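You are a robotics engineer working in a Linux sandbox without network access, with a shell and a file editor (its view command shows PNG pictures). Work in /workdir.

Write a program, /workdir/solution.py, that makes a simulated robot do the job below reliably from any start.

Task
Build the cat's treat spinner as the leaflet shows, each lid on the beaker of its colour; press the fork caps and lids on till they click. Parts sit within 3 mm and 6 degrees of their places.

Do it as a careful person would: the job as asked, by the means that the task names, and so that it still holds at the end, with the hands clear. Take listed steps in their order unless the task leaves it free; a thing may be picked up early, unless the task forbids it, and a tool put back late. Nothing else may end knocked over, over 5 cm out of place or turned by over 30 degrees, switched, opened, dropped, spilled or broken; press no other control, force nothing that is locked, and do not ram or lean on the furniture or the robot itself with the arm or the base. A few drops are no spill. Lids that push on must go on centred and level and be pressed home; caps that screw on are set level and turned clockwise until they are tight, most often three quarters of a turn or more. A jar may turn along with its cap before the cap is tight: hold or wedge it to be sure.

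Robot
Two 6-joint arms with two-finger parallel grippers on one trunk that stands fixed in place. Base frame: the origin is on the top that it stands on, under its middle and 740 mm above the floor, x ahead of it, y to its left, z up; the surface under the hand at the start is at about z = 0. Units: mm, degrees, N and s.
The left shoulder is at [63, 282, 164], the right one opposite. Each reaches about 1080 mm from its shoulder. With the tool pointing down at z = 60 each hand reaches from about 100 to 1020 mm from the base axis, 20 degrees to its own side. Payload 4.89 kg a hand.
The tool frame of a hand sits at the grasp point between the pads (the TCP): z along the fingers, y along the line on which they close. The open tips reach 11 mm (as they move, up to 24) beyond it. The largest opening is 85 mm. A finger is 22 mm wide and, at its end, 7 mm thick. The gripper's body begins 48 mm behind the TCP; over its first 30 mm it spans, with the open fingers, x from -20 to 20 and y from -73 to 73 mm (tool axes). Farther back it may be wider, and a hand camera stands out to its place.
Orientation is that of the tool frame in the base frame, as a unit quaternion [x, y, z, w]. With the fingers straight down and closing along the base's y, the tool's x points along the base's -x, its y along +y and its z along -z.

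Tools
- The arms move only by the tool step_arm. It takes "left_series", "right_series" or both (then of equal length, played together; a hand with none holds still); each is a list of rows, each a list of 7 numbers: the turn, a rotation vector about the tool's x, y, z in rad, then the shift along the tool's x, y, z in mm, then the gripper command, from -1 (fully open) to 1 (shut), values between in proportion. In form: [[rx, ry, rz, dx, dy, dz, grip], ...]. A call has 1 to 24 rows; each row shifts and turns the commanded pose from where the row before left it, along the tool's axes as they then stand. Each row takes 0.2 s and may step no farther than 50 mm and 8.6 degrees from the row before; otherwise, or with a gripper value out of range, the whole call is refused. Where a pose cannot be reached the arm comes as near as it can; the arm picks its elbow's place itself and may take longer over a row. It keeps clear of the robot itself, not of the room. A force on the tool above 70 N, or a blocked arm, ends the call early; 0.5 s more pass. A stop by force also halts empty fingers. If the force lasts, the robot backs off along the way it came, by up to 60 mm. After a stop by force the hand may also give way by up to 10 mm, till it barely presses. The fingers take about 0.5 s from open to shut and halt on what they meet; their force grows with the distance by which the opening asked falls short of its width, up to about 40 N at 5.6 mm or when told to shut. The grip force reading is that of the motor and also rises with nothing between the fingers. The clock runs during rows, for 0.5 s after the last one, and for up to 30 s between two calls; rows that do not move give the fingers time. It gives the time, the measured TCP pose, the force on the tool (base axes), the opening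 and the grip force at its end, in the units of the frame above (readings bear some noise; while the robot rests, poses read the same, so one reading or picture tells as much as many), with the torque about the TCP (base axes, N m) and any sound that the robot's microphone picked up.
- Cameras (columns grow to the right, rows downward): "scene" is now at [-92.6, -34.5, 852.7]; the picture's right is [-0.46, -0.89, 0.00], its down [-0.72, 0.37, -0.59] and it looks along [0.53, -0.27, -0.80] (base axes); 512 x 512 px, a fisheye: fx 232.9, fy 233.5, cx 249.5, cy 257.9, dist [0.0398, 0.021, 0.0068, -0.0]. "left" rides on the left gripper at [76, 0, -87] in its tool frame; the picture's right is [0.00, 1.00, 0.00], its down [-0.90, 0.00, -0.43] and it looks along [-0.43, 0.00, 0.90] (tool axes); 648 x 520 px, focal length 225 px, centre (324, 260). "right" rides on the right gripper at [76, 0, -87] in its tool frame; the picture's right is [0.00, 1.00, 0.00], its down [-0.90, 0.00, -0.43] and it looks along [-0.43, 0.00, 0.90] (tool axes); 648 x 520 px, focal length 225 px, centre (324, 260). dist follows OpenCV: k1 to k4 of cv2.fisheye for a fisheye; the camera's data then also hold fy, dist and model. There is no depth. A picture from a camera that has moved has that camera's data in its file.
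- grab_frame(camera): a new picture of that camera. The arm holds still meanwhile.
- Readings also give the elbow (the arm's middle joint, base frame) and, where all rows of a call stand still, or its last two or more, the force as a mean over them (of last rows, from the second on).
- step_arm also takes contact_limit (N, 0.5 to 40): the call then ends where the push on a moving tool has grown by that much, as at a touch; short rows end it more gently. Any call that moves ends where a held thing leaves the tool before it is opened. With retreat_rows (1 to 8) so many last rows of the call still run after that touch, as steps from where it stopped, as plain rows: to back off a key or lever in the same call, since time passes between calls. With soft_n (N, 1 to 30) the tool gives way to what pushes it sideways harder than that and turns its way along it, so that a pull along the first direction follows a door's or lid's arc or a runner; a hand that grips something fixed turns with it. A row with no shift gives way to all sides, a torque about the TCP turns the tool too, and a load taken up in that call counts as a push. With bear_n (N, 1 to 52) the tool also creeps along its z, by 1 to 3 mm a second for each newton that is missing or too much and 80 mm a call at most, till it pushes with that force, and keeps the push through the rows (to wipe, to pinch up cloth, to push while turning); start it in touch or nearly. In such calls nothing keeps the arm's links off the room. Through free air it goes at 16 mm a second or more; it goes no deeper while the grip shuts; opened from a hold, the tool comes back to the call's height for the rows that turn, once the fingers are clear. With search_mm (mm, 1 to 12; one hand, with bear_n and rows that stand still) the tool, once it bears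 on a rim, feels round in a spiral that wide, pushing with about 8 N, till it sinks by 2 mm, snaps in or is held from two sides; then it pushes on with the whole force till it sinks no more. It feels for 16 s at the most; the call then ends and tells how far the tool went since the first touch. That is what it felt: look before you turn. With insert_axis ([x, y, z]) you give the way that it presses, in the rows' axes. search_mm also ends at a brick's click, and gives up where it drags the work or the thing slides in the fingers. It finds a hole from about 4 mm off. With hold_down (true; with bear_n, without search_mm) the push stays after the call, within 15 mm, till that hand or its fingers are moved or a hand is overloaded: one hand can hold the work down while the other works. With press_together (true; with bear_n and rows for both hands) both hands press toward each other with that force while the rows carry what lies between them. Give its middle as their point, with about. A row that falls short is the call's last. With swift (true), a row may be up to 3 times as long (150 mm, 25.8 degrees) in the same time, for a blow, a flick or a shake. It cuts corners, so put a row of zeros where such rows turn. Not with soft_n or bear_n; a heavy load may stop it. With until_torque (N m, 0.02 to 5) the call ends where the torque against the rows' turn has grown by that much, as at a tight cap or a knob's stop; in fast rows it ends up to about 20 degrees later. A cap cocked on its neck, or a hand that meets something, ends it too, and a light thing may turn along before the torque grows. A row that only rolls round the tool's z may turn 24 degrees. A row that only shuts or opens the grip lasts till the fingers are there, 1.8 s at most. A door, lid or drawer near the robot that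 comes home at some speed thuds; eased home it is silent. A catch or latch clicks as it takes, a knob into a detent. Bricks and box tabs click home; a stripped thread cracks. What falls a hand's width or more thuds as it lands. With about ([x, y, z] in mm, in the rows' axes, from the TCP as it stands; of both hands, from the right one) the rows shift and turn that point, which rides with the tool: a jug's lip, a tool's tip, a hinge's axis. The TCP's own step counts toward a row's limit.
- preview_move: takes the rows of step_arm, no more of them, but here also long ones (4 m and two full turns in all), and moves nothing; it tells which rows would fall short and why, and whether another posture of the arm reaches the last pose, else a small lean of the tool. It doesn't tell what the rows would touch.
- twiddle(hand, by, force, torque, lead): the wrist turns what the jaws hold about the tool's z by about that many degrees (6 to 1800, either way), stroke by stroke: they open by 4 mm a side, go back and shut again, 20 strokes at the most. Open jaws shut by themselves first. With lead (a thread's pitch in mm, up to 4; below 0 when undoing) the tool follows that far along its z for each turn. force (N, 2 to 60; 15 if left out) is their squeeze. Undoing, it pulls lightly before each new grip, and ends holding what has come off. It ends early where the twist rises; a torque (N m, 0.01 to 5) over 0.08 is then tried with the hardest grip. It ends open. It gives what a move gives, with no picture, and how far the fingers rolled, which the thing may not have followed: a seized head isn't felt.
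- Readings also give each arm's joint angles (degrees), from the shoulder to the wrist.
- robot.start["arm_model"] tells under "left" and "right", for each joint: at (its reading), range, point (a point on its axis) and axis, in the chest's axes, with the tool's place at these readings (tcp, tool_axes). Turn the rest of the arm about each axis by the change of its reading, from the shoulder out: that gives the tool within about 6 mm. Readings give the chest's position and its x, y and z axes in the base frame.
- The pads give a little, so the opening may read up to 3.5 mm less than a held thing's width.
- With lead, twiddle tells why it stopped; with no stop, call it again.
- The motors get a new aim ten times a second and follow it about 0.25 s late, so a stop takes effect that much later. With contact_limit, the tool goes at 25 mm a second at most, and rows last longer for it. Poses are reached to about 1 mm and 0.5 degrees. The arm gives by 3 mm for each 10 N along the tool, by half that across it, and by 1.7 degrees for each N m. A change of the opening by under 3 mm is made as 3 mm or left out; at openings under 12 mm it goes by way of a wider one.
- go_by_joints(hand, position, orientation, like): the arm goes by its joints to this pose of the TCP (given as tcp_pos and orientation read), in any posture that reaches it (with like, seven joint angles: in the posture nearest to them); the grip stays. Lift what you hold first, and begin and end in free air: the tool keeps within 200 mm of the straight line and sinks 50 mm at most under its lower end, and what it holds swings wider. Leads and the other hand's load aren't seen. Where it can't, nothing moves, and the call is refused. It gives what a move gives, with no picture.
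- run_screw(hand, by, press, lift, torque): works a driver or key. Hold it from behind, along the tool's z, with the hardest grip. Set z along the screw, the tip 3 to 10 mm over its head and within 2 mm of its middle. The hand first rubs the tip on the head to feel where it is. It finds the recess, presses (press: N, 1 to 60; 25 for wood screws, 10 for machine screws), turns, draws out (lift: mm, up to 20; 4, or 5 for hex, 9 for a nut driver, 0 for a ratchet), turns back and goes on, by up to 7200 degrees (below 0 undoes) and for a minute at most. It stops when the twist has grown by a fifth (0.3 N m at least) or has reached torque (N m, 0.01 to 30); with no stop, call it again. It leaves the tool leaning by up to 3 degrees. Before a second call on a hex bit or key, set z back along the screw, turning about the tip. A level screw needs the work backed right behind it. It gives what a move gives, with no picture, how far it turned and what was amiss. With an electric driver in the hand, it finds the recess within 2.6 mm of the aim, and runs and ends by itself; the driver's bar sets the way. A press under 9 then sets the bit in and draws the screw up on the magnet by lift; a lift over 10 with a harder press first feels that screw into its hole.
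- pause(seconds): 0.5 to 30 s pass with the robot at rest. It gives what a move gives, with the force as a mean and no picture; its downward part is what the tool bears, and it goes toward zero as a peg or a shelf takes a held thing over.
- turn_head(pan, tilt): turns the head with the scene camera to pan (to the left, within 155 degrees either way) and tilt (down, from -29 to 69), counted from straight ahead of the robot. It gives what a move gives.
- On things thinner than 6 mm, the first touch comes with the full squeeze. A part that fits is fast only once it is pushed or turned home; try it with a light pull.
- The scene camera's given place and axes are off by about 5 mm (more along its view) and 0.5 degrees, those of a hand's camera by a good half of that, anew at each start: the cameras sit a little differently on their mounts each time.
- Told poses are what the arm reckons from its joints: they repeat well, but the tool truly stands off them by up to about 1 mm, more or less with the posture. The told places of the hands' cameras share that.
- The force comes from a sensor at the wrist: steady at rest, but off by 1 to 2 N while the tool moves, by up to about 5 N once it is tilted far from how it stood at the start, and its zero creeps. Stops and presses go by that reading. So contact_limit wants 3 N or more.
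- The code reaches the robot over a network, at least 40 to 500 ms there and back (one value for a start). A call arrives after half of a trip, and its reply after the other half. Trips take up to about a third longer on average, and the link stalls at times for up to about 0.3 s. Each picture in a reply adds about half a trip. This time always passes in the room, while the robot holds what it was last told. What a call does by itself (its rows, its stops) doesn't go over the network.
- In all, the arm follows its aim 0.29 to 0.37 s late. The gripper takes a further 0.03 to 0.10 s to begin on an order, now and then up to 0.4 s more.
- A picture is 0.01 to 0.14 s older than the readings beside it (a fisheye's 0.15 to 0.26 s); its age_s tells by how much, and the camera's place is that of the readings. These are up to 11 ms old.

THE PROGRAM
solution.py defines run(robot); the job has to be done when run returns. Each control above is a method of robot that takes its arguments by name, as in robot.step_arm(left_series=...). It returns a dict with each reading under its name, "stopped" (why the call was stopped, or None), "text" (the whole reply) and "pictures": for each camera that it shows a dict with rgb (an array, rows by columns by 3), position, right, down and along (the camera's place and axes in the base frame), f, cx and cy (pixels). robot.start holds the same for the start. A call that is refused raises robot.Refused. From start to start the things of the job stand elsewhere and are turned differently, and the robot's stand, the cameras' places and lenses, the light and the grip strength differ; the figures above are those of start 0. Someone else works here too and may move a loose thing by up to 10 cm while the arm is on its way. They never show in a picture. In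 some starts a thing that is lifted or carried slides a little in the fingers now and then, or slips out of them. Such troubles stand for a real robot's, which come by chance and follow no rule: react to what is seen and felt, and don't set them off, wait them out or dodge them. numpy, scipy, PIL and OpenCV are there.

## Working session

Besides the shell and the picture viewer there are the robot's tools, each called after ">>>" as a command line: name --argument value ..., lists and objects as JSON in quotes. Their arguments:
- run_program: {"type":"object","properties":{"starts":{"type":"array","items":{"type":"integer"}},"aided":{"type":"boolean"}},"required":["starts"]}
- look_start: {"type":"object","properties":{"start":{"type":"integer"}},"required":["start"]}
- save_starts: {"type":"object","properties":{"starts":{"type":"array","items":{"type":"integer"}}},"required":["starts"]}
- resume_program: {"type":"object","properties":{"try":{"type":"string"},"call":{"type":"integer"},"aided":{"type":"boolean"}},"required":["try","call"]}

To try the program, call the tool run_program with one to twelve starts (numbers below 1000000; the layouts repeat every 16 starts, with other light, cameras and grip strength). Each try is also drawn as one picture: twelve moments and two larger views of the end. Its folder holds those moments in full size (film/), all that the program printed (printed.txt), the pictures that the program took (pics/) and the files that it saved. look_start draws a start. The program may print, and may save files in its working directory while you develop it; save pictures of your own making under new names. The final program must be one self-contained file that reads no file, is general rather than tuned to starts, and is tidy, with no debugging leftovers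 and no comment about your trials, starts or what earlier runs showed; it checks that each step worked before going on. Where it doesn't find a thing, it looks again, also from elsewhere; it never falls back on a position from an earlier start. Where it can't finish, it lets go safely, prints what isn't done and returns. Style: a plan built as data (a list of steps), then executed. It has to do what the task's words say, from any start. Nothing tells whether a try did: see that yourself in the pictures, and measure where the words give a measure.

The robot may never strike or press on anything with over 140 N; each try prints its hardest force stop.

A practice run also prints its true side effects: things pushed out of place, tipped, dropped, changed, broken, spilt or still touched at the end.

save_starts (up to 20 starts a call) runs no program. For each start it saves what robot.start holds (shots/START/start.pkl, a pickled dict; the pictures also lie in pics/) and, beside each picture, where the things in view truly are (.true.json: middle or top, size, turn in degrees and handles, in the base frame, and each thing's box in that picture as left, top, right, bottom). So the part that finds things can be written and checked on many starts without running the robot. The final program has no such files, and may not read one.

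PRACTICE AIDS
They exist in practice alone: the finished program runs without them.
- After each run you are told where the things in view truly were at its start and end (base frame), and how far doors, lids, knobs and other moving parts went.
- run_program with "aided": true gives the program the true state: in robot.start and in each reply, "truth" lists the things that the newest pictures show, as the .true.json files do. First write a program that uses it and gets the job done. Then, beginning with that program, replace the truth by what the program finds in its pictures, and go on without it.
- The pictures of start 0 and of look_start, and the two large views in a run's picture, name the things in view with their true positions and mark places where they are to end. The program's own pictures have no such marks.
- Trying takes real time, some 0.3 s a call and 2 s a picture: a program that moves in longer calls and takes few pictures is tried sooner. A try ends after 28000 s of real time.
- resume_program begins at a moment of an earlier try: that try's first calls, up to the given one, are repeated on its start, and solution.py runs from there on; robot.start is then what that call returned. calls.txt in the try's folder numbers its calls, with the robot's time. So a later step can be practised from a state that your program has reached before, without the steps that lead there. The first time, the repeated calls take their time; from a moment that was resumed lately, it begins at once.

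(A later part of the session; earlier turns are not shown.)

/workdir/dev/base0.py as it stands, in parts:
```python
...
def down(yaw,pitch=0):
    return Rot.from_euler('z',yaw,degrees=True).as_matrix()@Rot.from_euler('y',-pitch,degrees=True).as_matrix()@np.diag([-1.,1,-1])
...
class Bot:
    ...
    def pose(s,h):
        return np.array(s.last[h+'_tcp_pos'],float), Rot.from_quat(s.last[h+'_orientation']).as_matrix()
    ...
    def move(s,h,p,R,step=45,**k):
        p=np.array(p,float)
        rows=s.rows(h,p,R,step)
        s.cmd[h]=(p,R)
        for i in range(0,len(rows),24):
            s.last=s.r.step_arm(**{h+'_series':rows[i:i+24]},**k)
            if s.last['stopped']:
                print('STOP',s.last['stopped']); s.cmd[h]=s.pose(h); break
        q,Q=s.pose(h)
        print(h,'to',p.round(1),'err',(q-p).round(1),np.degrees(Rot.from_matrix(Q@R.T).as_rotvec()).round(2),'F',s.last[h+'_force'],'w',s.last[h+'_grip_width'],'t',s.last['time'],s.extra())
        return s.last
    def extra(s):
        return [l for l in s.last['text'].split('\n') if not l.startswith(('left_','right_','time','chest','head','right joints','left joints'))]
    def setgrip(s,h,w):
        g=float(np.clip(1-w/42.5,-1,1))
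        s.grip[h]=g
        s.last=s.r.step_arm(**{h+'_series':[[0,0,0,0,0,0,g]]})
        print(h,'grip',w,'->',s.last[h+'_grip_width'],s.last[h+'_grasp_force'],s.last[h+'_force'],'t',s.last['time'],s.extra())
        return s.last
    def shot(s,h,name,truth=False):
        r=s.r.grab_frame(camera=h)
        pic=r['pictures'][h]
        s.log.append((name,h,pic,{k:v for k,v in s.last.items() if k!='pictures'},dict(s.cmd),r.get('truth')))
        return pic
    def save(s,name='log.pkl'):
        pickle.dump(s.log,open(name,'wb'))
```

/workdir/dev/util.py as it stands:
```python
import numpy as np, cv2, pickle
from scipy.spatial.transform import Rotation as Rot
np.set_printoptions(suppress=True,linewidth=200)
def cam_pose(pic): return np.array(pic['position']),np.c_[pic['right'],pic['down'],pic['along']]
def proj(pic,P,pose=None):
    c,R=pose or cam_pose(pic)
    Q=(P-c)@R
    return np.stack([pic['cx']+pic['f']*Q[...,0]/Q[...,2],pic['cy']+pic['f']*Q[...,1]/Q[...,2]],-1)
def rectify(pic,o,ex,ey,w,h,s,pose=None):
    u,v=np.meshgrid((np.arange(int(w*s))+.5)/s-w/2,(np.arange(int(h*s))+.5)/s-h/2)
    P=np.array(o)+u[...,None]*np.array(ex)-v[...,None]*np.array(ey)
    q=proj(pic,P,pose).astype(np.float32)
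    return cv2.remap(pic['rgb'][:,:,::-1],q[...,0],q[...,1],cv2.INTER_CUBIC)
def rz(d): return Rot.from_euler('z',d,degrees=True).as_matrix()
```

View /workdir/view/a.png

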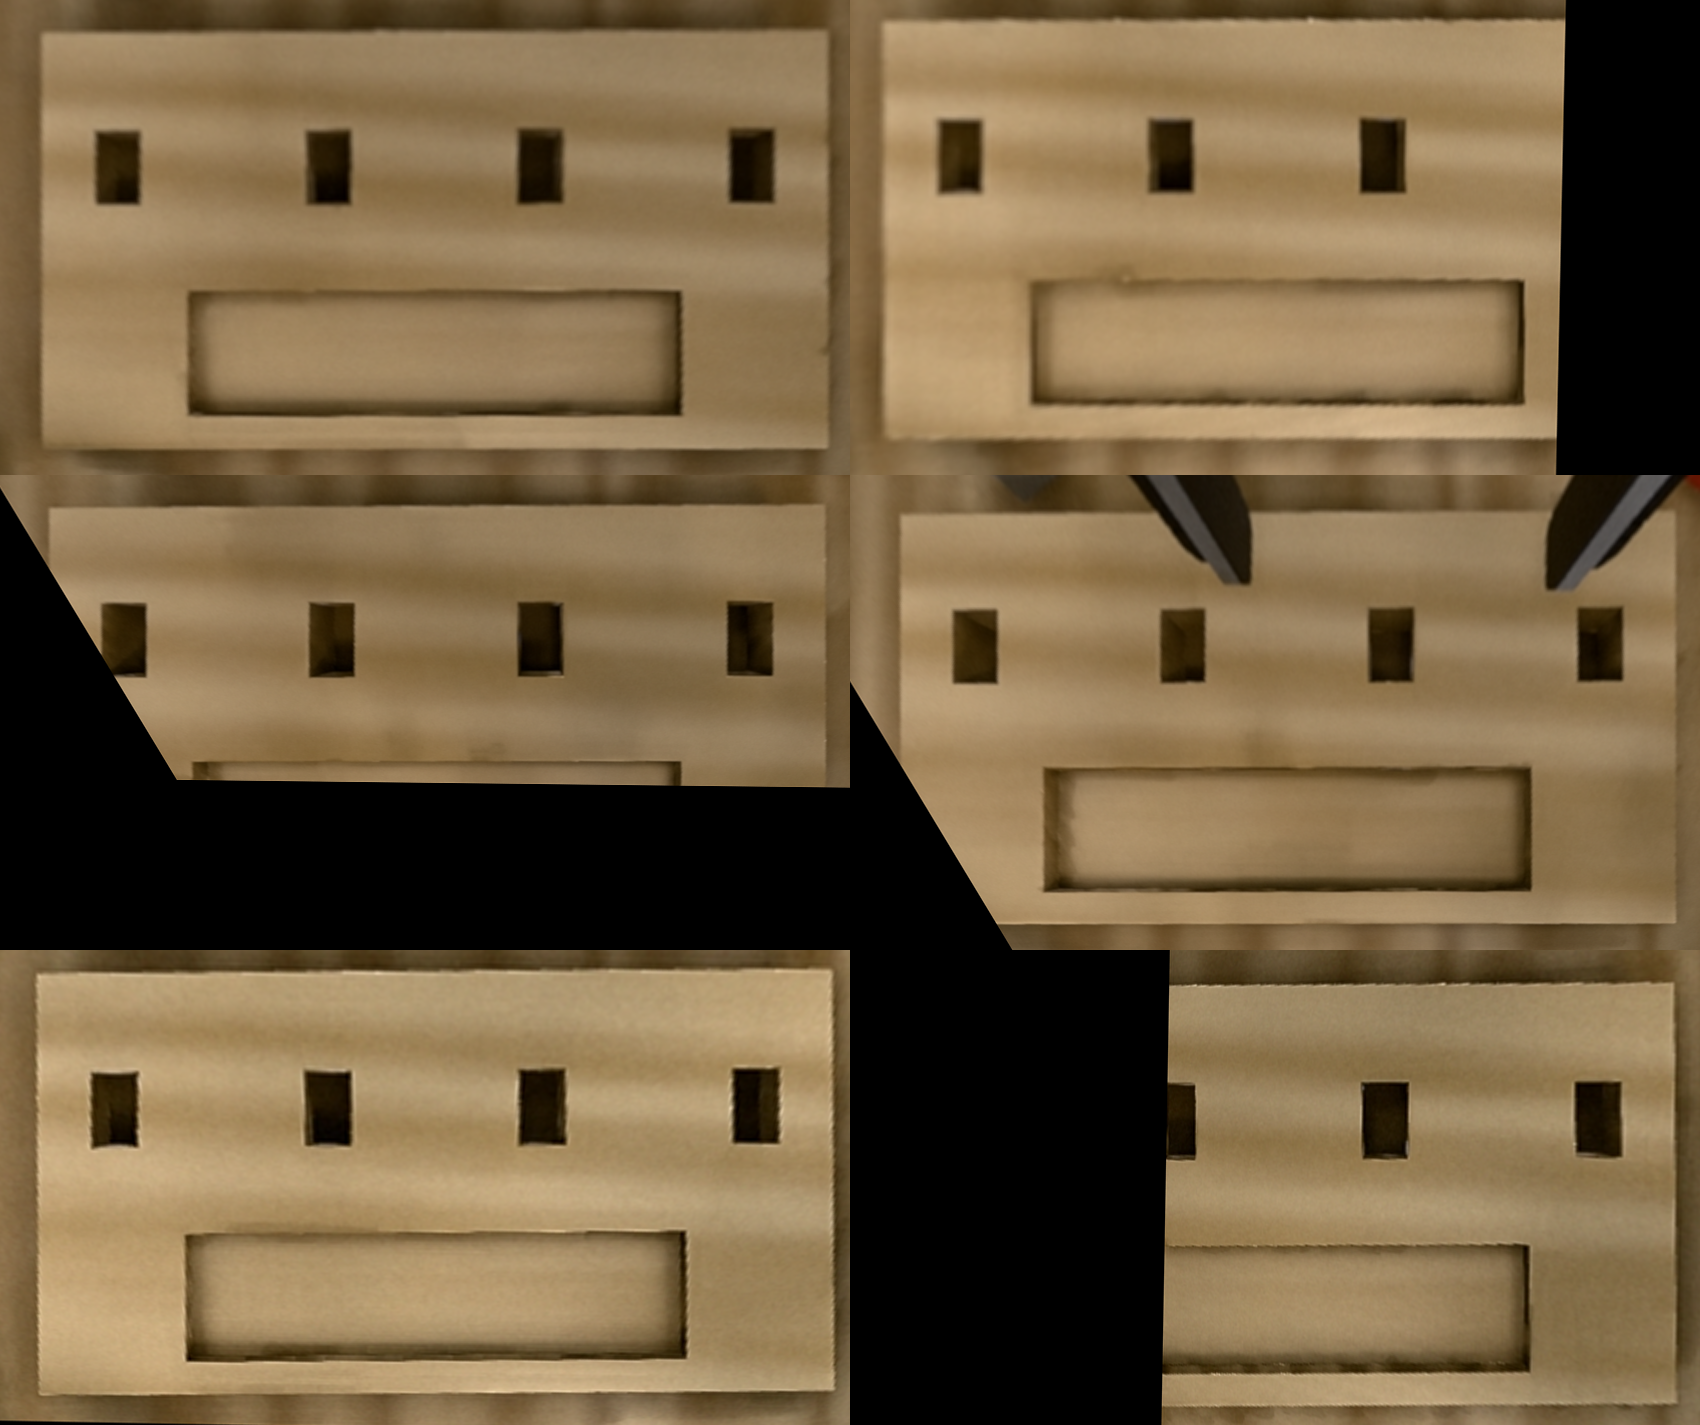

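```bash
cd /workdir; cat > dev/ba0.py <<'EOF'
import sys; sys.path.insert(0,'dev')
from util import *
from scipy.optimize import least_squares
from scipy.ndimage import map_coordinates, gaussian_filter
L=[l for l in pickle.load(open('runs/005_start0/log.pkl','rb')) if l[0]=='cal']
M0=Rot.from_rotvec([-20.03,-20.0,88.36],degrees=True).as_matrix()
a=np.radians(25.5); M0=np.array([[0,-np.cos(a),-np.sin(a)],[1,0,0],[0,-np.sin(a),np.cos(a)]])
print(Rot.from_matrix(M0).as_rotvec(degrees=True))
T0=np.array([76.5,0,-86.6])
def rect(cx,cy,w,h,step,sign):
    P=[];N=[]
    for s in (-1,1):
        for t in np.arange(-(h/2-3),h/2-2.9,step): P.append([cx+s*w/2,cy+t]);N.append([s*sign,0])
        for t in np.arange(-(w/2-3),w/2-2.9,step): P.append([cx+t,cy+s*h/2]);N.append([0,s*sign])
    return np.array(P),np.array(N,float)
base=[rect(x*86,30,18.6,30.6,3,1) for x in (-1.5,-.5,.5,1.5)]+[rect(0,-45,201,51,9,1),rect(0,0,320,170,14,-1)]
def model(g):
    out=[]
    for i,(P,N) in enumerate(base):
        P=P.copy()
        if i<4: P+=[(i-1.5)*g[0],g[1]]; P+=N*[g[2],g[3]]
        elif i==4: P+=[0,g[4]]; P+=N*[g[5],g[6]]
        out.append(P)
    P=np.vstack(out); return np.c_[P,np.full(len(P),27.)]
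N=np.vstack([b[1] for b in base]); N=np.c_[N,0*N[:,0]]
def toolpose(l,src):
    h=l[1]
    if src=='cam':
        c,R=cam_pose(l[2]); Rt=R@M0.T; return c-Rt@T0,Rt
    if src=='cmd': return l[4][h]
    if src=='tcp': return np.array(l[3][h+'_tcp_pos']),Rot.from_quat(l[3][h+'_orientation']).as_matrix()
def campose(l,src,e):
    p,R=toolpose(l,src)
    return p+R@(T0+e[:3]),R@M0@Rot.from_rotvec(e[3:6],degrees=True).as_matrix()
def project(c,R,P,k):
    Q=(P-c)@R; q=Q[:,:2]/Q[:,2:]
    return np.array([324,260])+(225.4+k[0])*q*(1+k[1]*(q**2).sum(1,keepdims=True))
def world(x,P): return P@rz(x[2]).T+[x[0],x[1],0]
def measure(l,c,R,x,g,k,rad):
    im=gaussian_filter(l[2]['rgb'].astype(float).mean(2),0.6)
    P=model(g); u=project(c,R,world(x,P),k); T=np.cross(N,[0,0,1.])
    t=project(c,R,world(x,P+T*.1),k)-u; n=np.c_[-t[:,1],t[:,0]]; n/=np.linalg.norm(n,axis=1)[:,None]
    n*=np.sign(((project(c,R,world(x,P+N*.1),k)-u)*n).sum(1))[:,None]
    s=np.arange(-rad,rad+.01,.25)
    pts=u[:,None]+s[None,:,None]*n[:,None]
    f=lambda d: map_coordinates(im,[pts[...,1]+d*n[:,None,1],pts[...,0]+d*n[:,None,0]],order=1)
    G=f(.75)-f(-.75); j=G.argmax(1); i=np.arange(len(j)); jj=np.clip(j,2,len(s)-3)
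    a,b,cc=G[i,jj-2],G[i,jj],G[i,jj+2]; d=s[jj]+.5*.5*(a-cc)/np.minimum(a-2*b+cc,-1e-6)
    ok=(j==jj)&(b>6)&(u[:,0]>8)&(u[:,0]<640)&(u[:,1]>8)&(u[:,1]<285)
    return ok,u+d[:,None]*n,n
for h in ('right','left'):
  LL=[l for l in L if l[1]==h]
  # per view free pose to get correspondences
  obs=[];free=[]
  for l in LL:
    e=np.zeros(6); x=np.array([291,-66,-89.]); g=np.zeros(7);k=np.zeros(2)
    for rad in (7,5,3,2):
        ok,m,n=measure(l,*campose(l,'cam',e),x,g,k,rad)
        fun=lambda e: np.r_[((project(*campose(l,'cam',e),world(x,model(g)),k)-m)*n).sum(1)[ok],e*.02]
        r=least_squares(fun,e,loss='soft_l1',f_scale=.3); e=r.x
    obs.append((ok,m,n)); free.append(e); print(h,ok.sum(),e.round(2),np.median(abs(r.fun)).round(3))
  def fun(v):
    g=v[:7];k=v[7:9];b=v[9]
    return np.concatenate([((project(*campose(l,'cam',v[10+6*i:16+6*i]),world(x,model(g)),k)-m)*n).sum(1)[ok]+b for i,(l,(ok,m,n)) in enumerate(zip(LL,obs))])
  r=least_squares(fun,np.r_[np.zeros(10),np.ravel(free)],loss='soft_l1',f_scale=.2,max_nfev=30)
  print('free',r.x[:10].round(4),np.median(abs(r.fun)))
  g=r.x[:7];k=r.x[7:9];b=r.x[9]
  poses=[campose(l,'cam',r.x[10+6*i:16+6*i]) for i,l in enumerate(LL)]
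  for src in ('cam','cmd','tcp'):
    def f2(v):
        out=[]
        for l,(c,R) in zip(LL,poses):
            c2,R2=campose(l,src,v[:6]); W=rz(v[8]); c1=(c-[291,-66,0])@W.T+[291+v[6],-66+v[7],0]
            out.append(np.r_[c2-c1,3*Rot.from_matrix(R2@(W@R).T).as_rotvec(degrees=True)])
        return np.ravel(out)
    r=least_squares(f2,np.zeros(9)); E=r.fun.reshape(-1,6)/[1,1,1,3,3,3]
    print(src,r.x.round(2),'rms',E.std(0).round(3))
    if src=='cam': print(E.round(2))
EOF
python3 dev/ba0.py
```

```text
[-19.99769181 -19.99769181  88.37708121]
right 235 [-2.88  2.97 -3.88  0.28  0.12  0.12] 0.347
right 208 [-1.16  2.12 -4.2  -0.01  0.09  0.18] 0.397
right 190 [ 0.87  0.6  -3.47 -0.33  0.33  0.16] 0.327
right 222 [-0.13  1.45 -3.84  0.03  0.15  0.17] 0.29
right 140 [-1.79  2.13 -4.12  0.3   0.09  0.22] 0.258
right 173 [-0.3   2.34 -3.66 -0.13  0.2   0.25] 0.242
right 147 [ 0.15  4.09 -4.01 -0.15 -0.09  0.09] 0.25
right 144 [ 1.7   1.89 -4.22 -0.45  0.42  0.35] 0.357
right 222 [-1.2   3.03 -4.61  0.34  0.12  0.22] 0.309
right 187 [ 0.62  3.54 -3.89 -0.26  0.17  0.19] 0.378
right 158 [ 0.14  2.72 -3.84 -0.41  0.11  0.23] 0.217
right 181 [-1.43  3.34 -4.45  0.19  0.08  0.18] 0.238
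right 238 [-2.97  3.26 -4.34  0.33  0.08  0.17] 0.316
right 189 [-2.31  3.57 -3.13  0.21 -0.03  0.07] 0.194
right 224 [-0.24  2.52 -4.71 -0.11  0.23  0.2 ] 0.278
free [ 0.2152  0.0284  0.1351  0.0799 -1.0614  0.7102  0.631   1.182   0.0009 -0.3854] 0.1274379666619391
cam [ 0.51  2.55 -5.94 -0.05  0.28 -0.11 -1.09 -0.24  0.33] rms [0.4   0.274 0.464 0.083 0.096 0.022]
[[-0.24 -0.12 -0.49  0.01 -0.1  -0.03]
 [ 0.21 -0.2  -0.34  0.   -0.02 -0.01]
 [-0.3   0.06 -0.22 -0.09 -0.09 -0.06]
 [-0.42  0.21  0.07 -0.14 -0.15  0.01]
 [ 0.19  0.56  0.18 -0.25 -0.01 -0.01]
 [ 0.11  0.43  0.57 -0.07 -0.01  0.03]
 [-0.56 -0.14  0.35  0.05 -0.21  0.03]
 [ 0.71 -0.14 -0.06  0.07  0.08  0.  ]
 [ 0.8   0.16 -0.73 -0.08  0.07  0.01]
 [-0.27 -0.07 -0.27 -0.02 -0.09 -0.01]
 [ 0.05  0.25  1.01 -0.08  0.06  0.02]
 [-0.2   0.05  0.56 -0.02 -0.1   0.01]
 [-0.14 -0.3  -0.54  0.03 -0.1   0.01]
 [ 0.48 -0.22  0.32  0.03  0.11  0.01]
 [-0.41 -0.51 -0.02  0.04 -0.19 -0.01]]
cmd [ 0.38  2.4  -6.45 -0.07  0.24  0.02 -0.06  0.33  0.08] rms [0.547 0.527 0.566 0.163 0.142 0.142]
tcp [ 0.3   2.52 -6.35 -0.03  0.32 -0.16 -0.14 -0.24  0.34] rms [0.345 0.288 0.405 0.113 0.118 0.04 ]
left 234 [ 0.5   4.42 -1.42  0.24 -0.18  0.25] 0.184
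left 217 [ 2.4   5.39 -1.59 -0.13 -0.31  0.26] 0.23
left 204 [ 0.97  5.61 -1.76  0.1  -0.31  0.16] 0.244
left 233 [ 0.74  4.4  -1.23  0.2  -0.23  0.27] 0.158
left 214 [ 2.36  3.48 -1.44 -0.21 -0.09  0.32] 0.188
left 200 [ 1.93  2.45 -1.64 -0.13  0.11  0.38] 0.223
left 228 [-0.25  3.4  -1.55  0.2  -0.01  0.38] 0.18
left 143 [ 2.38  2.9  -1.54 -0.31 -0.01  0.42] 0.286
free [ 0.1502  0.0235  0.1535 -0.0611 -1.0363  0.5749  0.5364  1.3599 -0.0008 -0.1685] 0.10237941324766589
cam [ 2.59  4.32 -3.26 -0.15 -0.15  0.21  0.56 -0.09  0.05] rms [0.604 0.305 0.216 0.057 0.104 0.034]
[[ 0.85  0.01 -0.22  0.    0.11 -0.02]
 [ 0.07  0.23 -0.1  -0.03 -0.04  0.01]
 [-0.34 -0.36 -0.25  0.13 -0.08 -0.03]
 [ 0.56 -0.05  0.04  0.04  0.07  0.04]
 [-1.32  0.19  0.14  0.02 -0.23  0.05]
 [ 0.03 -0.26 -0.07  0.05  0.01 -0.06]
 [ 0.16 -0.34 -0.02  0.14  0.07 -0.  ]
 [-0.01  0.58  0.48  0.   -0.07  0.01]]
cmd [ 1.97  4.24 -2.72 -0.04  0.01 -0.07  0.94 -0.79  0.37] rms [0.595 0.321 0.292 0.087 0.129 0.098]
tcp [ 2.44  4.39 -2.93 -0.17  0.08 -0.21  0.12 -0.46  0.5 ] rms [0.536 0.248 0.191 0.035 0.094 0.052]
```

```bash
cd /workdir; python3 - <<'EOF'
src=open('dev/ba0.py').read()
head=src[:src.index('  def fun(v):')]
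head=head.replace("; print(h,ok.sum(),e.round(2),np.median(abs(r.fun)).round(3))","").replace("np.array([324,260])+","np.array([324,260])+k[2:4]+").replace("k=np.zeros(2)","k=np.zeros(4)")
tail='''
  def fun(v):
    g=v[:7];k=v[7:11];b=v[11]
    return np.concatenate([((project(*campose(l,'cam',v[12+6*i:18+6*i]),world(x,model(g)),k)-m)*n).sum(1)[ok]+b for i,(l,(ok,m,n)) in enumerate(zip(LL,obs))])
  r=least_squares(fun,np.r_[np.zeros(12),np.ravel(free)],loss='soft_l1',f_scale=.2,max_nfev=30)
  print('free',r.x[:12].round(4),np.median(abs(r.fun)))
  for src in ('cam','tcp','cmd'):
    def fun(v):
      g=v[:7];k=v[7:11];b=v[11];e=v[12:18];xx=x+v[18:21]
      return np.concatenate([((project(*campose(l,src,e),world(xx,model(g)),k)-m)*n).sum(1)[ok]+b for i,(l,(ok,m,n)) in enumerate(zip(LL,obs))])
    r=least_squares(fun,np.zeros(21),loss='soft_l1',f_scale=.2,max_nfev=30)
    print(src,r.x[:7].round(2),r.x[7:12].round(3),r.x[12:].round(2),np.median(abs(r.fun)))
'''
exec(head+tail)
EOF
```

```text
[-19.99769181 -19.99769181  88.37708121]
free [ 0.2103  0.0312  0.1361  0.0813 -1.0592  0.6937  0.6341  0.0396  0.0008 -0.5355 -0.6388 -0.3861] 0.12368017402711284
cam [ 0.12 -0.1   0.01 -0.04 -1.05  0.44  0.44] [-0.671  0.    -0.47  -0.777 -0.249] [-0.23  2.2  -3.75  0.08  0.24 -0.15 -0.7  -0.52  0.36] 0.1648625334086778
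tcp [-0.   -0.15 -0.13 -0.16 -0.99  0.14  0.3 ] [ 0.611 -0.001 -0.251 -0.274 -0.126] [ 0.36  2.27 -5.02 -0.08  0.19  0.01  0.29 -0.55  0.15] 0.2197923738147742
cmd [ 0.35  0.04  0.18  0.19 -1.04  0.8   0.7 ] [-1.613 -0.002  0.493 -1.037 -0.465] [ 0.26  2.38 -3.51 -0.15  0.34 -0.03  0.28 -0.06  0.13] 0.37827462269742507
free [  0.1515   0.0193   0.1505  -0.0657  -1.0361   0.5707   0.5318 -12.5196  -0.0006  -0.4096  -6.4869  -0.1653] 0.09993485943062337
cam [ 0.17 -0.04  0.15 -0.07 -1.06  0.54  0.5 ] [-0.068  0.001 -0.401 -0.789 -0.15 ] [ 1.64  3.84 -1.63  0.1  -0.   -0.01  0.64  0.06  0.35] 0.1271714089516151
tcp [ 0.2   0.03  0.19 -0.03 -1.07  0.66  0.58] [-0.21   0.    -0.357 -0.967 -0.201] [ 1.37  4.59 -1.11  0.11  0.13 -0.57 -0.06 -0.62  0.87] 0.15643148693391193
cmd [ 0.15  0.1   0.17 -0.01 -1.05  0.69  0.58] [ 0.487  0.    -0.188 -1.198 -0.193] [ 1.39  3.93 -1.31  0.32  0.42 -0.8   0.38 -0.53  1.24] 0.19327606884254242
```

```bash
cd /workdir
cat dev/base0.py > solution.py; cat >> solution.py <<'EOF'
def rz(d): return Rot.from_euler('z',d,degrees=True).as_matrix()
def run(robot):
    b=Bot(robot)
    def cam(h,name='x'):
        c,Rc=cam_pose(b.shot(h,name)); p,R=b.cmd[h]
        print('    cam',(R.T@(c-p)).round(2),Rot.from_matrix(R.T@Rc).as_rotvec(degrees=True).round(2))
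    b.move('right',[655,-257,380],down(0))
    b.move('right',[500,-400,300],down(0)); cam('right')
    for d in ([0,0,0],[0,0,0],[.3,0,0],[.6,0,0],[.9,0,0],[.6,0,0],[.3,0,0],[0,0,0],[0,0,-5],[0,0,-10],[0,0,-30],[0,0,0],[0,30,0],[0,0,0]):
        b.move('right',np.add([500,-400,300],d),down(0)); cam('right')
    for w in (85,57,30,0):
        b.setgrip('right',w)
        b.move('right',[560,-400,35],down(0))
        b.move('right',[560,-400,0],down(0),contact_limit=4); cam('right')
        b.move('right',[560,-400,35],down(0))
    b.move('right',[500,-400,300],down(0))
    B=np.array([290.7,-66.3,0]);RB=rz(-88.7)
    b.move('left',[300,200,250],down(-25))
    b.move('left',[119,198,200],down(-25))
    b.setgrip('left',70)
    b.move('left',[119,198,31],down(-25));b.shot('left','trough')
    b.setgrip('left',0);b.shot('left','trough')
    b.move('left',[119,198,200],down(-25));b.shot('left','trough')
    t=B+RB@[0,-46,0]
    b.move('left',[250,150,200],down(-25))
    b.move('left',t+[0,0,200],down(-88.7))
    b.move('left',t+[0,0,31+27+4],down(-88.7));b.shot('left','trough')
    b.move('left',t+[0,0,31+27-20],down(-88.7),contact_limit=8);b.shot('left','trough')
    b.setgrip('left',65)
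    b.move('left',t+[0,0,200],down(-88.7));b.shot('left','trough')
    print([x for x in b.log[-1][5] if 'trough' in x['name']])
    b.setgrip('left',40)
    b.move('left',[418,67,200],down(41-90))
    b.move('left',[418,67,100],down(41-90));b.shot('left','up')
    b.setgrip('left',0);b.shot('left','up')
    b.move('left',[418,67,200],down(41-90))
    t=B+RB@[-129,30,0]
    b.move('left',t+[0,0,200],down(1.3))
    b.move('left',t+[0,0,131],down(1.3));b.shot('left','up')
    b.move('left',t+[0,0,95],down(1.3),contact_limit=8);b.shot('left','up')
    b.move('left',t+[0,0,95],down(1.3),contact_limit=20);b.shot('left','up')
    b.setgrip('left',40)
    b.move('left',t+[0,0,200],down(1.3));b.shot('left','up')
    print([x for x in b.log[-1][5] if 'up' in x['name']])
    b.save()
EOF
```

```text
(no output)
```

>>> run_program --starts '[0]' --aided true

```text
start 0: the program ran to its end; ended at 108 s after 87 calls; force stops 0; side effects: none; picture: runs/006_start0/film.png
truly, at the start (base frame, mm): spinner base middle [291.0, -66.0, 14.0], turned -89.0 degrees; treat trough middle [119.0, 198.0, 11.0], turned -25.0 degrees; upright middle [418.0, 67.0, 57.0], turned 41.0 degrees; upright middle [138.0, 38.0, 57.0], turned 168.0 degrees; upright middle [288.0, 281.0, 57.0], turned -159.0 degrees; upright middle [412.0, 353.0, 57.0], turned -90.0 degrees; red beaker middle [479.0, -146.0, 40.0], turned -104.0 degrees; yellow beaker middle [410.0, -460.0, 40.0], turned -51.0 degrees; blue beaker middle [345.0, -327.0, 40.0], turned -115.0 degrees; fork cap middle [448.0, 203.0, 9.0], turned -128.0 degrees; fork cap middle [354.0, 194.0, 9.0], turned 160.0 degrees; fork cap middle [645.0, 190.0, 9.0], turned -85.0 degrees; fork cap middle [313.0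, 334.0, 9.0], turned 164.0 degrees; red lid middle [440.0, -269.0, 8.0], turned 72.0 degrees; leaflet middle [644.0, -100.0, 133.0], turned -90.0 degrees
truly, at the end (base frame, mm): spinner base middle [291.0, -66.0, 14.0], turned -89.0 degrees; treat trough middle [119.0, 198.0, 11.0], turned -25.0 degrees; upright middle [318.0, 63.0, 66.0], turned 91.0 degrees; upright middle [138.0, 38.0, 57.0], turned 168.0 degrees; upright middle [288.0, 281.0, 57.0], turned -159.0 degrees; upright middle [412.0, 353.0, 57.0], turned -90.0 degrees; red beaker middle [479.0, -146.0, 40.0], turned -104.0 degrees; yellow beaker middle [410.0, -460.0, 40.0], turned -51.0 degrees; blue beaker middle [345.0, -327.0, 40.0], turned -115.0 degrees; fork cap middle [448.0, 203.0, 9.0], turned -128.0 degrees; fork cap middle [354.0, 194.0, 9.0], turned 160.0 degrees; fork cap middle [313.0, 334.0, 9.0], turned 164.0 degrees; red lid middle [440.0, -269.0, 8.0], turned 72.0 degrees; leaflet middle [644.0, -100.0, 133.0], turned -90.0 degrees
4] w 0.0 t 81.5 []
left grip 65 -> 65.2 0.0 [-0.3, 1.1, 0.6] t 83.7 []
left to [244.7 -67.3 200. ] err [-0.2  0.2 18.1] [-0.16 -0.   -0.  ] F [0.0, 0.7, 0.0] w 65.2 t 85.5 []
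[{'name': 'treat trough', 'centre': [119.0, 198.0, 11.0], 'size': [200.0, 50.0, 22.0], 'yaw': -25.0, 'tilt': 0, 'foot_top_z': [0.0, 22.0]}]
left grip 40 -> 40.4 0.1 [0.3, 0.6, -0.6] t 87.5 []
left to [418.  67. 200.] err [ 0.2  0.1 18.3] [ 0.05  0.1  -0.18] F [-1.4, 1.0, -0.8] w 40.4 t 89.5 []
left to [418.  67. 100.] err [-0.1 -0.1 18.5] [ 0.26  0.01 -0.29] F [0.0, 0.5, -0.7] w 40.4 t 91.2 []
left grip 0 -> 18.0 40.2 [1.1, 0.5, 0.3] t 93.2 []
left to [418.  67. 200.] err [-0.1 -0.1 18.1] [ 0.1  -0.05 -0.29] F [-0.6, 0.4, -1.0] w 18.0 t 95.4 []
left to [317.8  63.3 200. ] err [ 0.1  0.4 18.6] [ 0.12 -0.11 -0.15] F [-0.1, 0.4, -1.1] w 18.0 t 97.8 []
left to [317.8  63.3 131. ] err [-0.4  0.4 19. ] [ 0.   -0.23 -0.27] F [-0.4, 0.2, -0.9] w 18.0 t 99.2 []
STOP stopped in row 1 (left hand): the force on the tool changed by as much as was asked; the commanded pose now lies on the row's line, as far along as the tool got
left to [317.8  63.3  95. ] err [-0.4  0.3 32.6] [ 0.   -0.11 -0.27] F [-0.6, 0.3, 0.2] w 18.0 t 102.1 ["stopped in row 1 (left hand): the force on the tool changed by as much as was asked; the commanded pose now lies on the row's line, as far along as the tool got"]
STOP stopped in row 1 (left hand): the force on the tool changed by as much as was asked; the commanded pose now lies on the row's line, as far along as the tool got
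left to [317.8  63.3  95. ] err [-0.1 -0.2 32.6] [0.11 0.   0.08] F [0.3, 0.6, 0.9] w 18.0 t 104.2 ["stopped in row 1 (left hand): the force on the tool changed by as much as was asked; the commanded pose now lies on the row's line, as far along as the tool got"]
left grip 40 -> 40.0 0.1 [0.3, 0.5, -0.3] t 106.2 []
left to [317.8  63.3 200. ] err [-0.5  0.8  0.1] [ 0.   -0.11 -0.27] F [0.1, 0.0, -0.4] w 40.0 t 107.6 []
[{'name': 'upright', 'centre': [318.0, 63.0, 66.0], 'size': [18.0, 30.0, 113.0], 'yaw': 91.0, 'tilt': 0, 'foot_top_z': [9.0, 122.0]}, {'name': 'upright', 'centre': [138.0, 38.0, 57.0], 'size': [18.0, 30.0, 113.0], 'yaw': 168.0, 'tilt': 0, 'foot_top_z': [0.0, 113.0]}, {'name': 'upright', 'centre': [288.0, 281.0, 57.0], 'size': [18.0, 30.0, 113.0], 'yaw': -159.0, 'tilt': 0, 'foot_top_z': [0.0, 113.0]}, {'name': 'upright', 'centre': [412.0, 353.0, 57.0], 'size': [18.0, 30.0, 113.0], 'yaw': -90.0, 'tilt': 0, 'foot_top_z': [0.0, 113.0]}]
```

```bash
cd /workdir; cut -c1-260 runs/006_start0/printed.txt | sed -n 2,70p | sed -e 's/the force on the tool changed.*//' 
```

```text
right to [ 500. -400.  300.] err [0.  0.5 0.8] [ 0.11 -0.11 -0.11] F [-0.1, -0.6, -0.5] w 85.2 t 3.8 []
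    cam [ 77.    1.  -88.1] [-19.96 -19.98  88.45]
right to [ 500. -400.  300.] err [0.3 0.8 0.9] [ 0.    0.11 -0.11] F [0.1, -0.4, -0.5] w 85.2 t 5.6 []
    cam [ 76.9   1.2 -88.1] [-19.95 -19.98  88.45]
right to [ 500. -400.  300.] err [0.3 0.8 0.9] [ 0.    0.11 -0.11] F [0.1, -0.3, -0.6] w 85.2 t 7.4 []
    cam [ 76.9   1.2 -88.2] [-19.95 -19.98  88.45]
right to [ 500.3 -400.   300. ] err [0.  0.8 0.9] [ 0.    0.11 -0.11] F [0.1, -0.5, -0.5] w 85.2 t 9.2 []
    cam [ 77.2   1.2 -88.2] [-19.95 -19.98  88.45]
right to [ 500.6 -400.   300. ] err [0.7 0.3 0.9] [ 0.    0.11 -0.11] F [0.0, -0.6, -0.8] w 85.2 t 11.1 []
    cam [ 76.3   0.6 -88. ] [-19.95 -19.97  88.45]
right to [ 500.9 -400.   300. ] err [0.4 0.3 0.8] [ 0.    0.11 -0.11] F [-0.1, -0.4, -1.2] w 85.2 t 12.8 []
    cam [ 76.7   0.6 -88. ] [-19.96 -19.98  88.45]
right to [ 500.6 -400.   300. ] err [0.7 0.3 0.9] [ 0.    0.   -0.11] F [-0.1, -0.6, -0.8] w 85.2 t 14.6 []
    cam [ 76.4   0.6 -88. ] [-19.96 -19.98  88.45]
right to [ 500.3 -400.   300. ] err [1.  0.3 0.8] [ 0.    0.11 -0.11] F [-0.2, -0.5, -1.0] w 85.2 t 16.4 []
    cam [ 76.1   0.6 -88. ] [-19.96 -19.98  88.45]
right to [ 500. -400.  300.] err [0.5 0.8 0.8] [ 0.    0.11 -0.11] F [0.1, -0.5, -1.1] w 85.2 t 18.2 []
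    cam [ 76.9   1.1 -88. ] [-19.96 -19.99  88.44]
right to [ 500. -400.  295.] err [0.5 0.8 0.6] [ 0.    0.11 -0.11] F [0.1, -0.1, 0.0] w 85.2 t 20.0 []
    cam [ 76.8   1.  -87.6] [-19.94 -19.99  88.45]
right to [ 500. -400.  290.] err [0.5 0.8 0.4] [ 0.    0.11 -0.11] F [0.4, 0.0, -0.5] w 85.2 t 21.8 []
    cam [ 77.    1.3 -87.6] [-19.93 -20.    88.44]
right to [ 500. -400.  270.] err [0.5 0.9 0.3] [ 0.    0.11 -0.11] F [-0.2, -0.2, 0.1] w 85.2 t 23.6 []
    cam [ 76.7   1.2 -87.4] [-19.95 -19.98  88.46]
right to [ 500. -400.  300.] err [0.5 0.8 0.8] [ 0.    0.   -0.11] F [0.1, 0.0, -0.7] w 85.2 t 25.4 []
    cam [ 76.5   1.1 -87.6] [-19.94 -20.    88.46]
right to [ 500. -370.  300.] err [0.5 0.5 0.7] [-0.11  0.11 -0.11] F [-0.2, -0.5, -0.6] w 85.2 t 27.2 []
    cam [ 77.    1.  -87.6] [-19.93 -20.    88.43]
right to [ 500. -400.  300.] err [0.2 0.4 0.5] [ 0.11  0.   -0.11] F [0.0, 0.3, -0.6] w 85.2 t 29.0 []
    cam [ 76.8   0.5 -87.4] [-19.97 -19.99  88.43]
right grip 85 -> 85.2 0.0 [0.0, 0.4, -0.3] t 30.8 []
right to [ 560. -400.   35.] err [ 0.1 -0.2 -0.2] [ 0.    0.23 -0.11] F [0.2, -0.4, -0.1] w 85.2 t 33.2 []
STOP stopped in row 1 (right hand): 
right to [ 560. -400.    0.] err [ 0.5 -0.2 10.6] [ 0.    0.11 -0.11] F [-0.2, 0.1, 0.8] w 85.2 t 35.5 ["stopped in row 1 (right hand): 
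    cam [ 77.67   0.14 -86.74] [-20.07 -20.05  88.3 ]
right to [ 560. -400.   35.] err [-0.3  0.2 -0.3] [ 0.    0.   -0.11] F [0.2, -0.1, -1.4] w 85.2 t 37.3 []
right grip 57 -> 57.2 0.2 [-0.2, -0.4, -1.1] t 38.7 []
right to [ 560. -400.   35.] err [-0.1  0.2 -0.1] [0.   0.11 0.34] F [0.0, -0.1, -1.5] w 57.2 t 40.0 []
STOP stopped in row 1 (right hand): 
right to [ 560. -400.    0.] err [ 0.4 -0.2 19.1] [0.   0.11 0.34] F [0.1, -0.5, 0.6] w 57.2 t 41.9 ["stopped in row 1 (right hand): 
    cam [ 77.37   0.26 -86.95] [-20.07 -20.06  88.27]
right to [ 560. -400.   35.] err [-1.   0.3  0. ] [ 0.    0.11 -0.11] F [-0.2, 0.0, -0.9] w 57.2 t 43.7 []
right grip 30 -> 30.0 0.0 [-0.2, 0.0, -1.0] t 45.1 []
right to [ 560. -400.   35.] err [-0.8  0.3  0.2] [ 0.    0.11 -0.11] F [-0.1, 0.0, -1.0] w 30.0 t 46.4 []
STOP stopped in row 1 (right hand): 
right to [ 560. -400.    0.] err [-0.7  0.3 23.1] [ 0.    0.11 -0.11] F [-0.2, 0.1, 0.6] w 30.0 t 48.2 ["stopped in row 1 (right hand): 
    cam [ 77.07   0.15 -87.15] [-20.04 -20.06  88.32]
right to [ 560. -400.   35.] err [0.2 0.6 0.1] [-0.34 -0.34 -0.11] F [-0.1, -0.5, -0.7] w 30.0 t 50.1 []
right grip 0 -> 0.0 30.3 [0.0, -0.6, -0.8] t 51.5 []
right to [ 560. -400.   35.] err [0.3 0.5 0.2] [-0.23 -0.34 -0.11] F [0.0, -0.6, -0.9] w 0.0 t 52.8 []
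STOP stopped in row 1 (right hand): 
right to [ 560. -400.    0.] err [ 0.7  0.4 23.6] [-0.23 -0.34 -0.11] F [-0.2, -0.2, 0.6] w 0.0 t 54.6 ["stopped in row 1 (right hand): 
    cam [ 77.48   0.2  -87.17] [-20.01 -19.98  88.33]
right to [ 560. -400.   35.] err [-1.  -0.2  0.2] [ 0.    0.11 -0.11] F [0.2, -0.1, -0.3] w 0.0 t 56.3 []
right to [ 500. -400.  300.] err [-0.4 -0.6  0.3] [ 0.    0.   -0.11] F [0.1, 0.2, -1.0] w 0.0 t 58.9 []
left to [300. 200. 250.] err [0.  0.5 0. ] [ 0.    0.   -0.07] F [0.3, 1.6, 0.0] w 85.2 t 61.7 []
left to [119. 198. 200.] err [0.3 1.1 0.2] [-0.11  0.02 -0.07] F [0.2, 0.2, -0.1] w 85.2 t 63.8 []
left grip 70 -> 70.4 0.1 [0.6, 0.3, -0.3] t 65.3 []
left to [119. 198.  31.] err [ 0.1  0.2 18.5] [ 0.05  0.22 -0.07] F [-0.2, 0.8, -0.9] w 70.4 t 67.2 ["left hand out of reach, approached as far as the arm can: row 4 (row 4: the arm would meet the robot's body; short by 18.0 mm and 0.0 degrees)"]
left grip 0 -> 0.0 32.4 [-0.2, 0.5, -0.7] t 69.6 []
left to [119. 198. 200.] err [-0.2  0.3 18.4] [-0.22  0.05 -0.07] F [0.8, 0.2, -0.4] w 0.0 t 71.9 []
left to [250. 150. 200.] err [ 0.3  0.5 18.4] [ 0.07  0.34 -0.07] F [-0.8, 0.4, 0.2] w 0.0 t 74.4 []
left to [244.7 -67.3 200. ] err [-0.3 -0.4 18.2] [ 0.4   0.09 -0.17] F [0.0, 1.7, 0.4] w 0.0 t 77.0 []
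left to [244.7 -67.3  62. ] err [-0.  -0.3 18.1] [-0.    0.16 -0.  ] F [0.2, 0.6, -0.3] w 0.0 t 78.9 []
left to [244.7 -67.3  38. ] err [-0.1 -0.1 18.3] [-0.16 -0.   -0.  ] F [-0.4, 1.1, 0.4] w 0.0 t 81.5 []
left grip 65 -> 65.2 0.0 [-0.3, 1.1, 0.6] t 83.7 []
left to [244.7 -67.3 200. ] err [-0.2  0.2 18.1] [-0.16 -0.   -0.  ] F [0.0, 0.7, 0.0] w 65.2 t 85.5 []
[{'name': 'treat trough', 'centre': [119.0, 198.0, 11.0], 'size': [200.0, 50.0, 22.0], 'yaw': -25.0, 'tilt': 0, 'foot_top_z': [0.0, 22.0]}]
left grip 40 -> 40.4 0.1 [0.3, 0.6, -0.6] t 87.5 []
```

View /workdir/runs/006_start0/film.png

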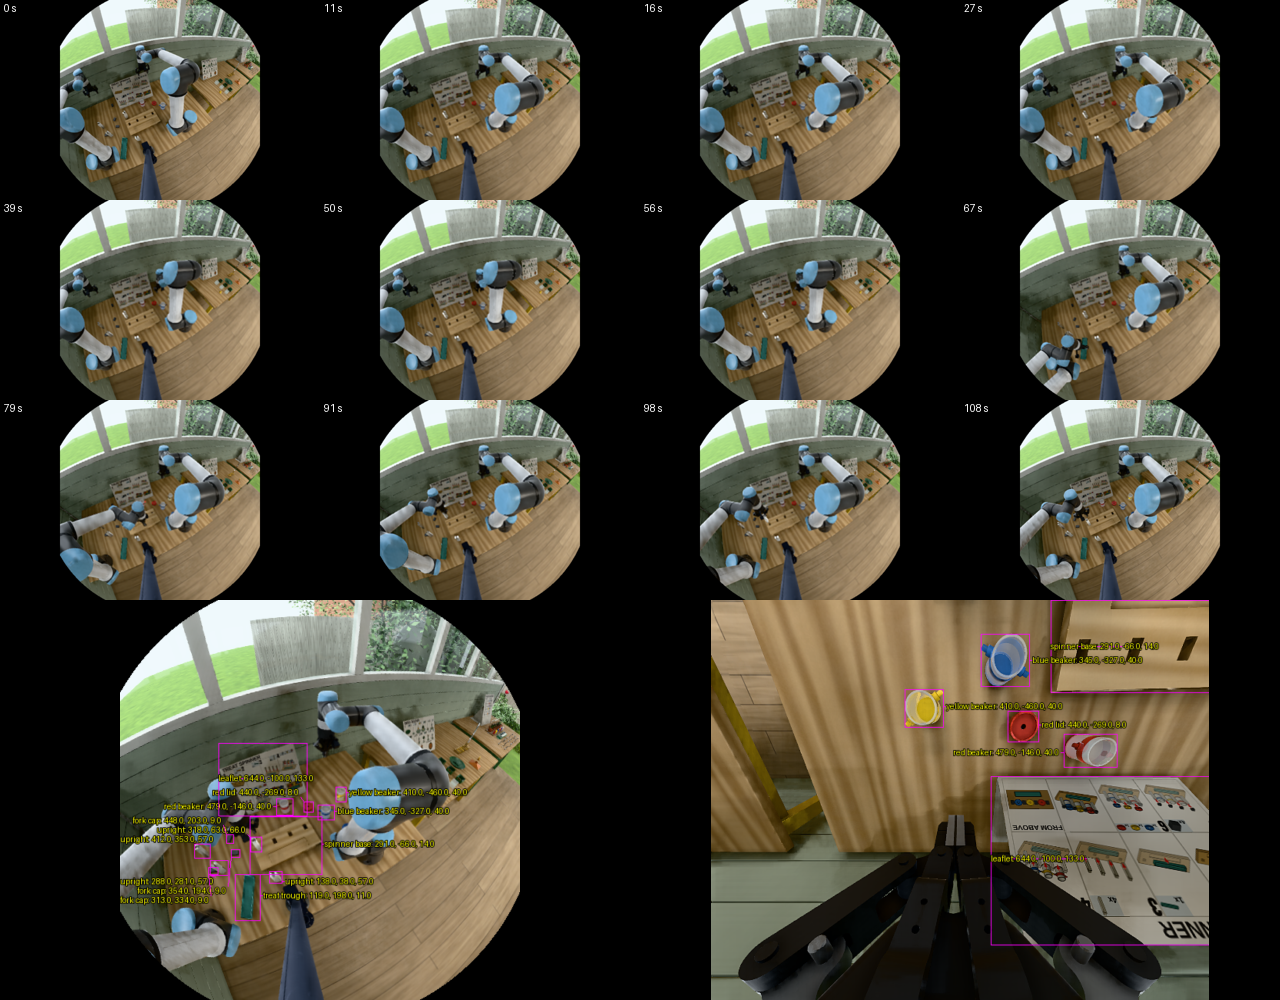

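```bash
cd /workdir
python3 - <<'EOF'
s=open('dev/base0.py').read()
s=s.replace("print('STOP',s.last['stopped']); s.cmd[h]=s.pose(h); break","s.cmd[h]=s.pose(h); break\n            if 'out of reach' in s.last['text']: s.cmd[h]=s.pose(h); break")
s=s.replace("return [l for l in","return [l.replace(\"the force on the tool changed by as much as was asked; the commanded pose now lies on the row's line, as far along as the tool got\",'touch') for l in")
s=s.replace("    def save(","""    def press(s,h,n=3,**k):
        s.last=s.r.step_arm(**{h+'_series':[[0,0,0,0,0,0,s.grip[h]]]*n},**k)
        s.cmd[h]=s.pose(h)
        print(h,'press',k,s.last[h+'_tcp_pos'],'F',s.last[h+'_force'],'t',s.last['time'],s.extra())
    def truth(s,key):
        print('   TRUTH',[(x['name'],x['centre'],x['yaw'],x['tilt'],x['foot_top_z']) for x in s.last['truth'] if key in x['name']])
    def save(""")
s+='''
def rz(d): return Rot.from_euler('z',d,degrees=True).as_matrix()
'''
open('dev/base0.py','w').write(s)
EOF
cat dev/base0.py > solution.py; cat >> solution.py <<'EOF'
def run(robot):
    b=Bot(robot)
    b.move('right',[655,-257,380],down(0))
    b.move('right',[500,-400,300],down(0))
    def side(h,tgt,yaw,dist,name,pitch=80):
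        R=down(yaw,pitch); cam=np.array(tgt)-rz(yaw)@[dist,0,0]; p=cam-R@np.array([76,0,-87.])
        b.move(h,p+[0,0,120],R); b.move(h,p,R); b.shot(h,name); b.move(h,p+[0,0,120],R)
    side('right',[410,-460,62],-51+90,85,'beaker',65)
    side('right',[410,-460,62],-51,90,'beaker',65)
    b.move('right',[500,-400,300],down(0))
    b.move('left',[500,300,300],down(0))
    side('left',[412,353,105],-45,70,'upright')
    side('left',[412,353,105],0,70,'upright')
    side('left',[412,353,60],0,110,'upright',70)
    side('left',[412,353,105],70,70,'upright')
    b.move('left',[400,300,300],down(0))
    B=np.array([290.7,-66.3,0]);RB=rz(-88.7)
    T=np.array([119,198,0.])+rz(-25)@[40,0,0]
    b.move('left',T+[0,0,200],down(-25))
    b.setgrip('left',70)
    b.move('left',T+[0,0,31],down(-25));b.shot('left','trough')
    b.setgrip('left',0);b.shot('left','trough')
    b.move('left',T+[0,0,200],down(-25));b.shot('left','trough')
    t=B+RB@[40,-46,0]
    b.move('left',[250,150,200],down(-25))
    b.move('left',t+[0,0,200],down(-88.7))
    b.move('left',t+[0,0,31+27+4],down(-88.7));b.shot('left','trough')
    b.move('left',t+[0,0,31+27-20],down(-88.7),contact_limit=8);b.shot('left','trough')
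    b.setgrip('left',65)
    b.move('left',t+[0,0,200],down(-88.7));b.shot('left','trough')
    b.truth('trough')
    for (x,y,a),sx,off in zip([(418,67,-49),(138,38,-102),(288,281,21-90),(412,353,0)],(129,43,-43,-129),([0,0],[1,1],[2,0],[0,-2.5])):
        b.setgrip('left',40)
        b.move('left',[x,y,260],down(a))
        b.move('left',[x,y,108],down(a));b.shot('left','up')
        b.setgrip('left',0);b.shot('left','up')
        b.move('left',[x,y,260],down(a))
        t=B+RB@[sx+off[0],30+off[1],0]
        b.move('left',t+[0,0,260],down(1.3))
        b.move('left',t+[0,0,139],down(1.3));b.shot('left','up')
        b.move('left',t+[0,0,105],down(1.3),contact_limit=8)
        if b.pose('left')[0][2]>120:
            b.press('left',bear_n=10,search_mm=5)
        b.setgrip('left',40)
        b.move('left',t+[0,0,260],down(1.3));b.shot('left','up')
    b.truth('up')
    b.move('left',[450,300,300],down(0))
    b.save()
EOF
```

```text
(no output)
```

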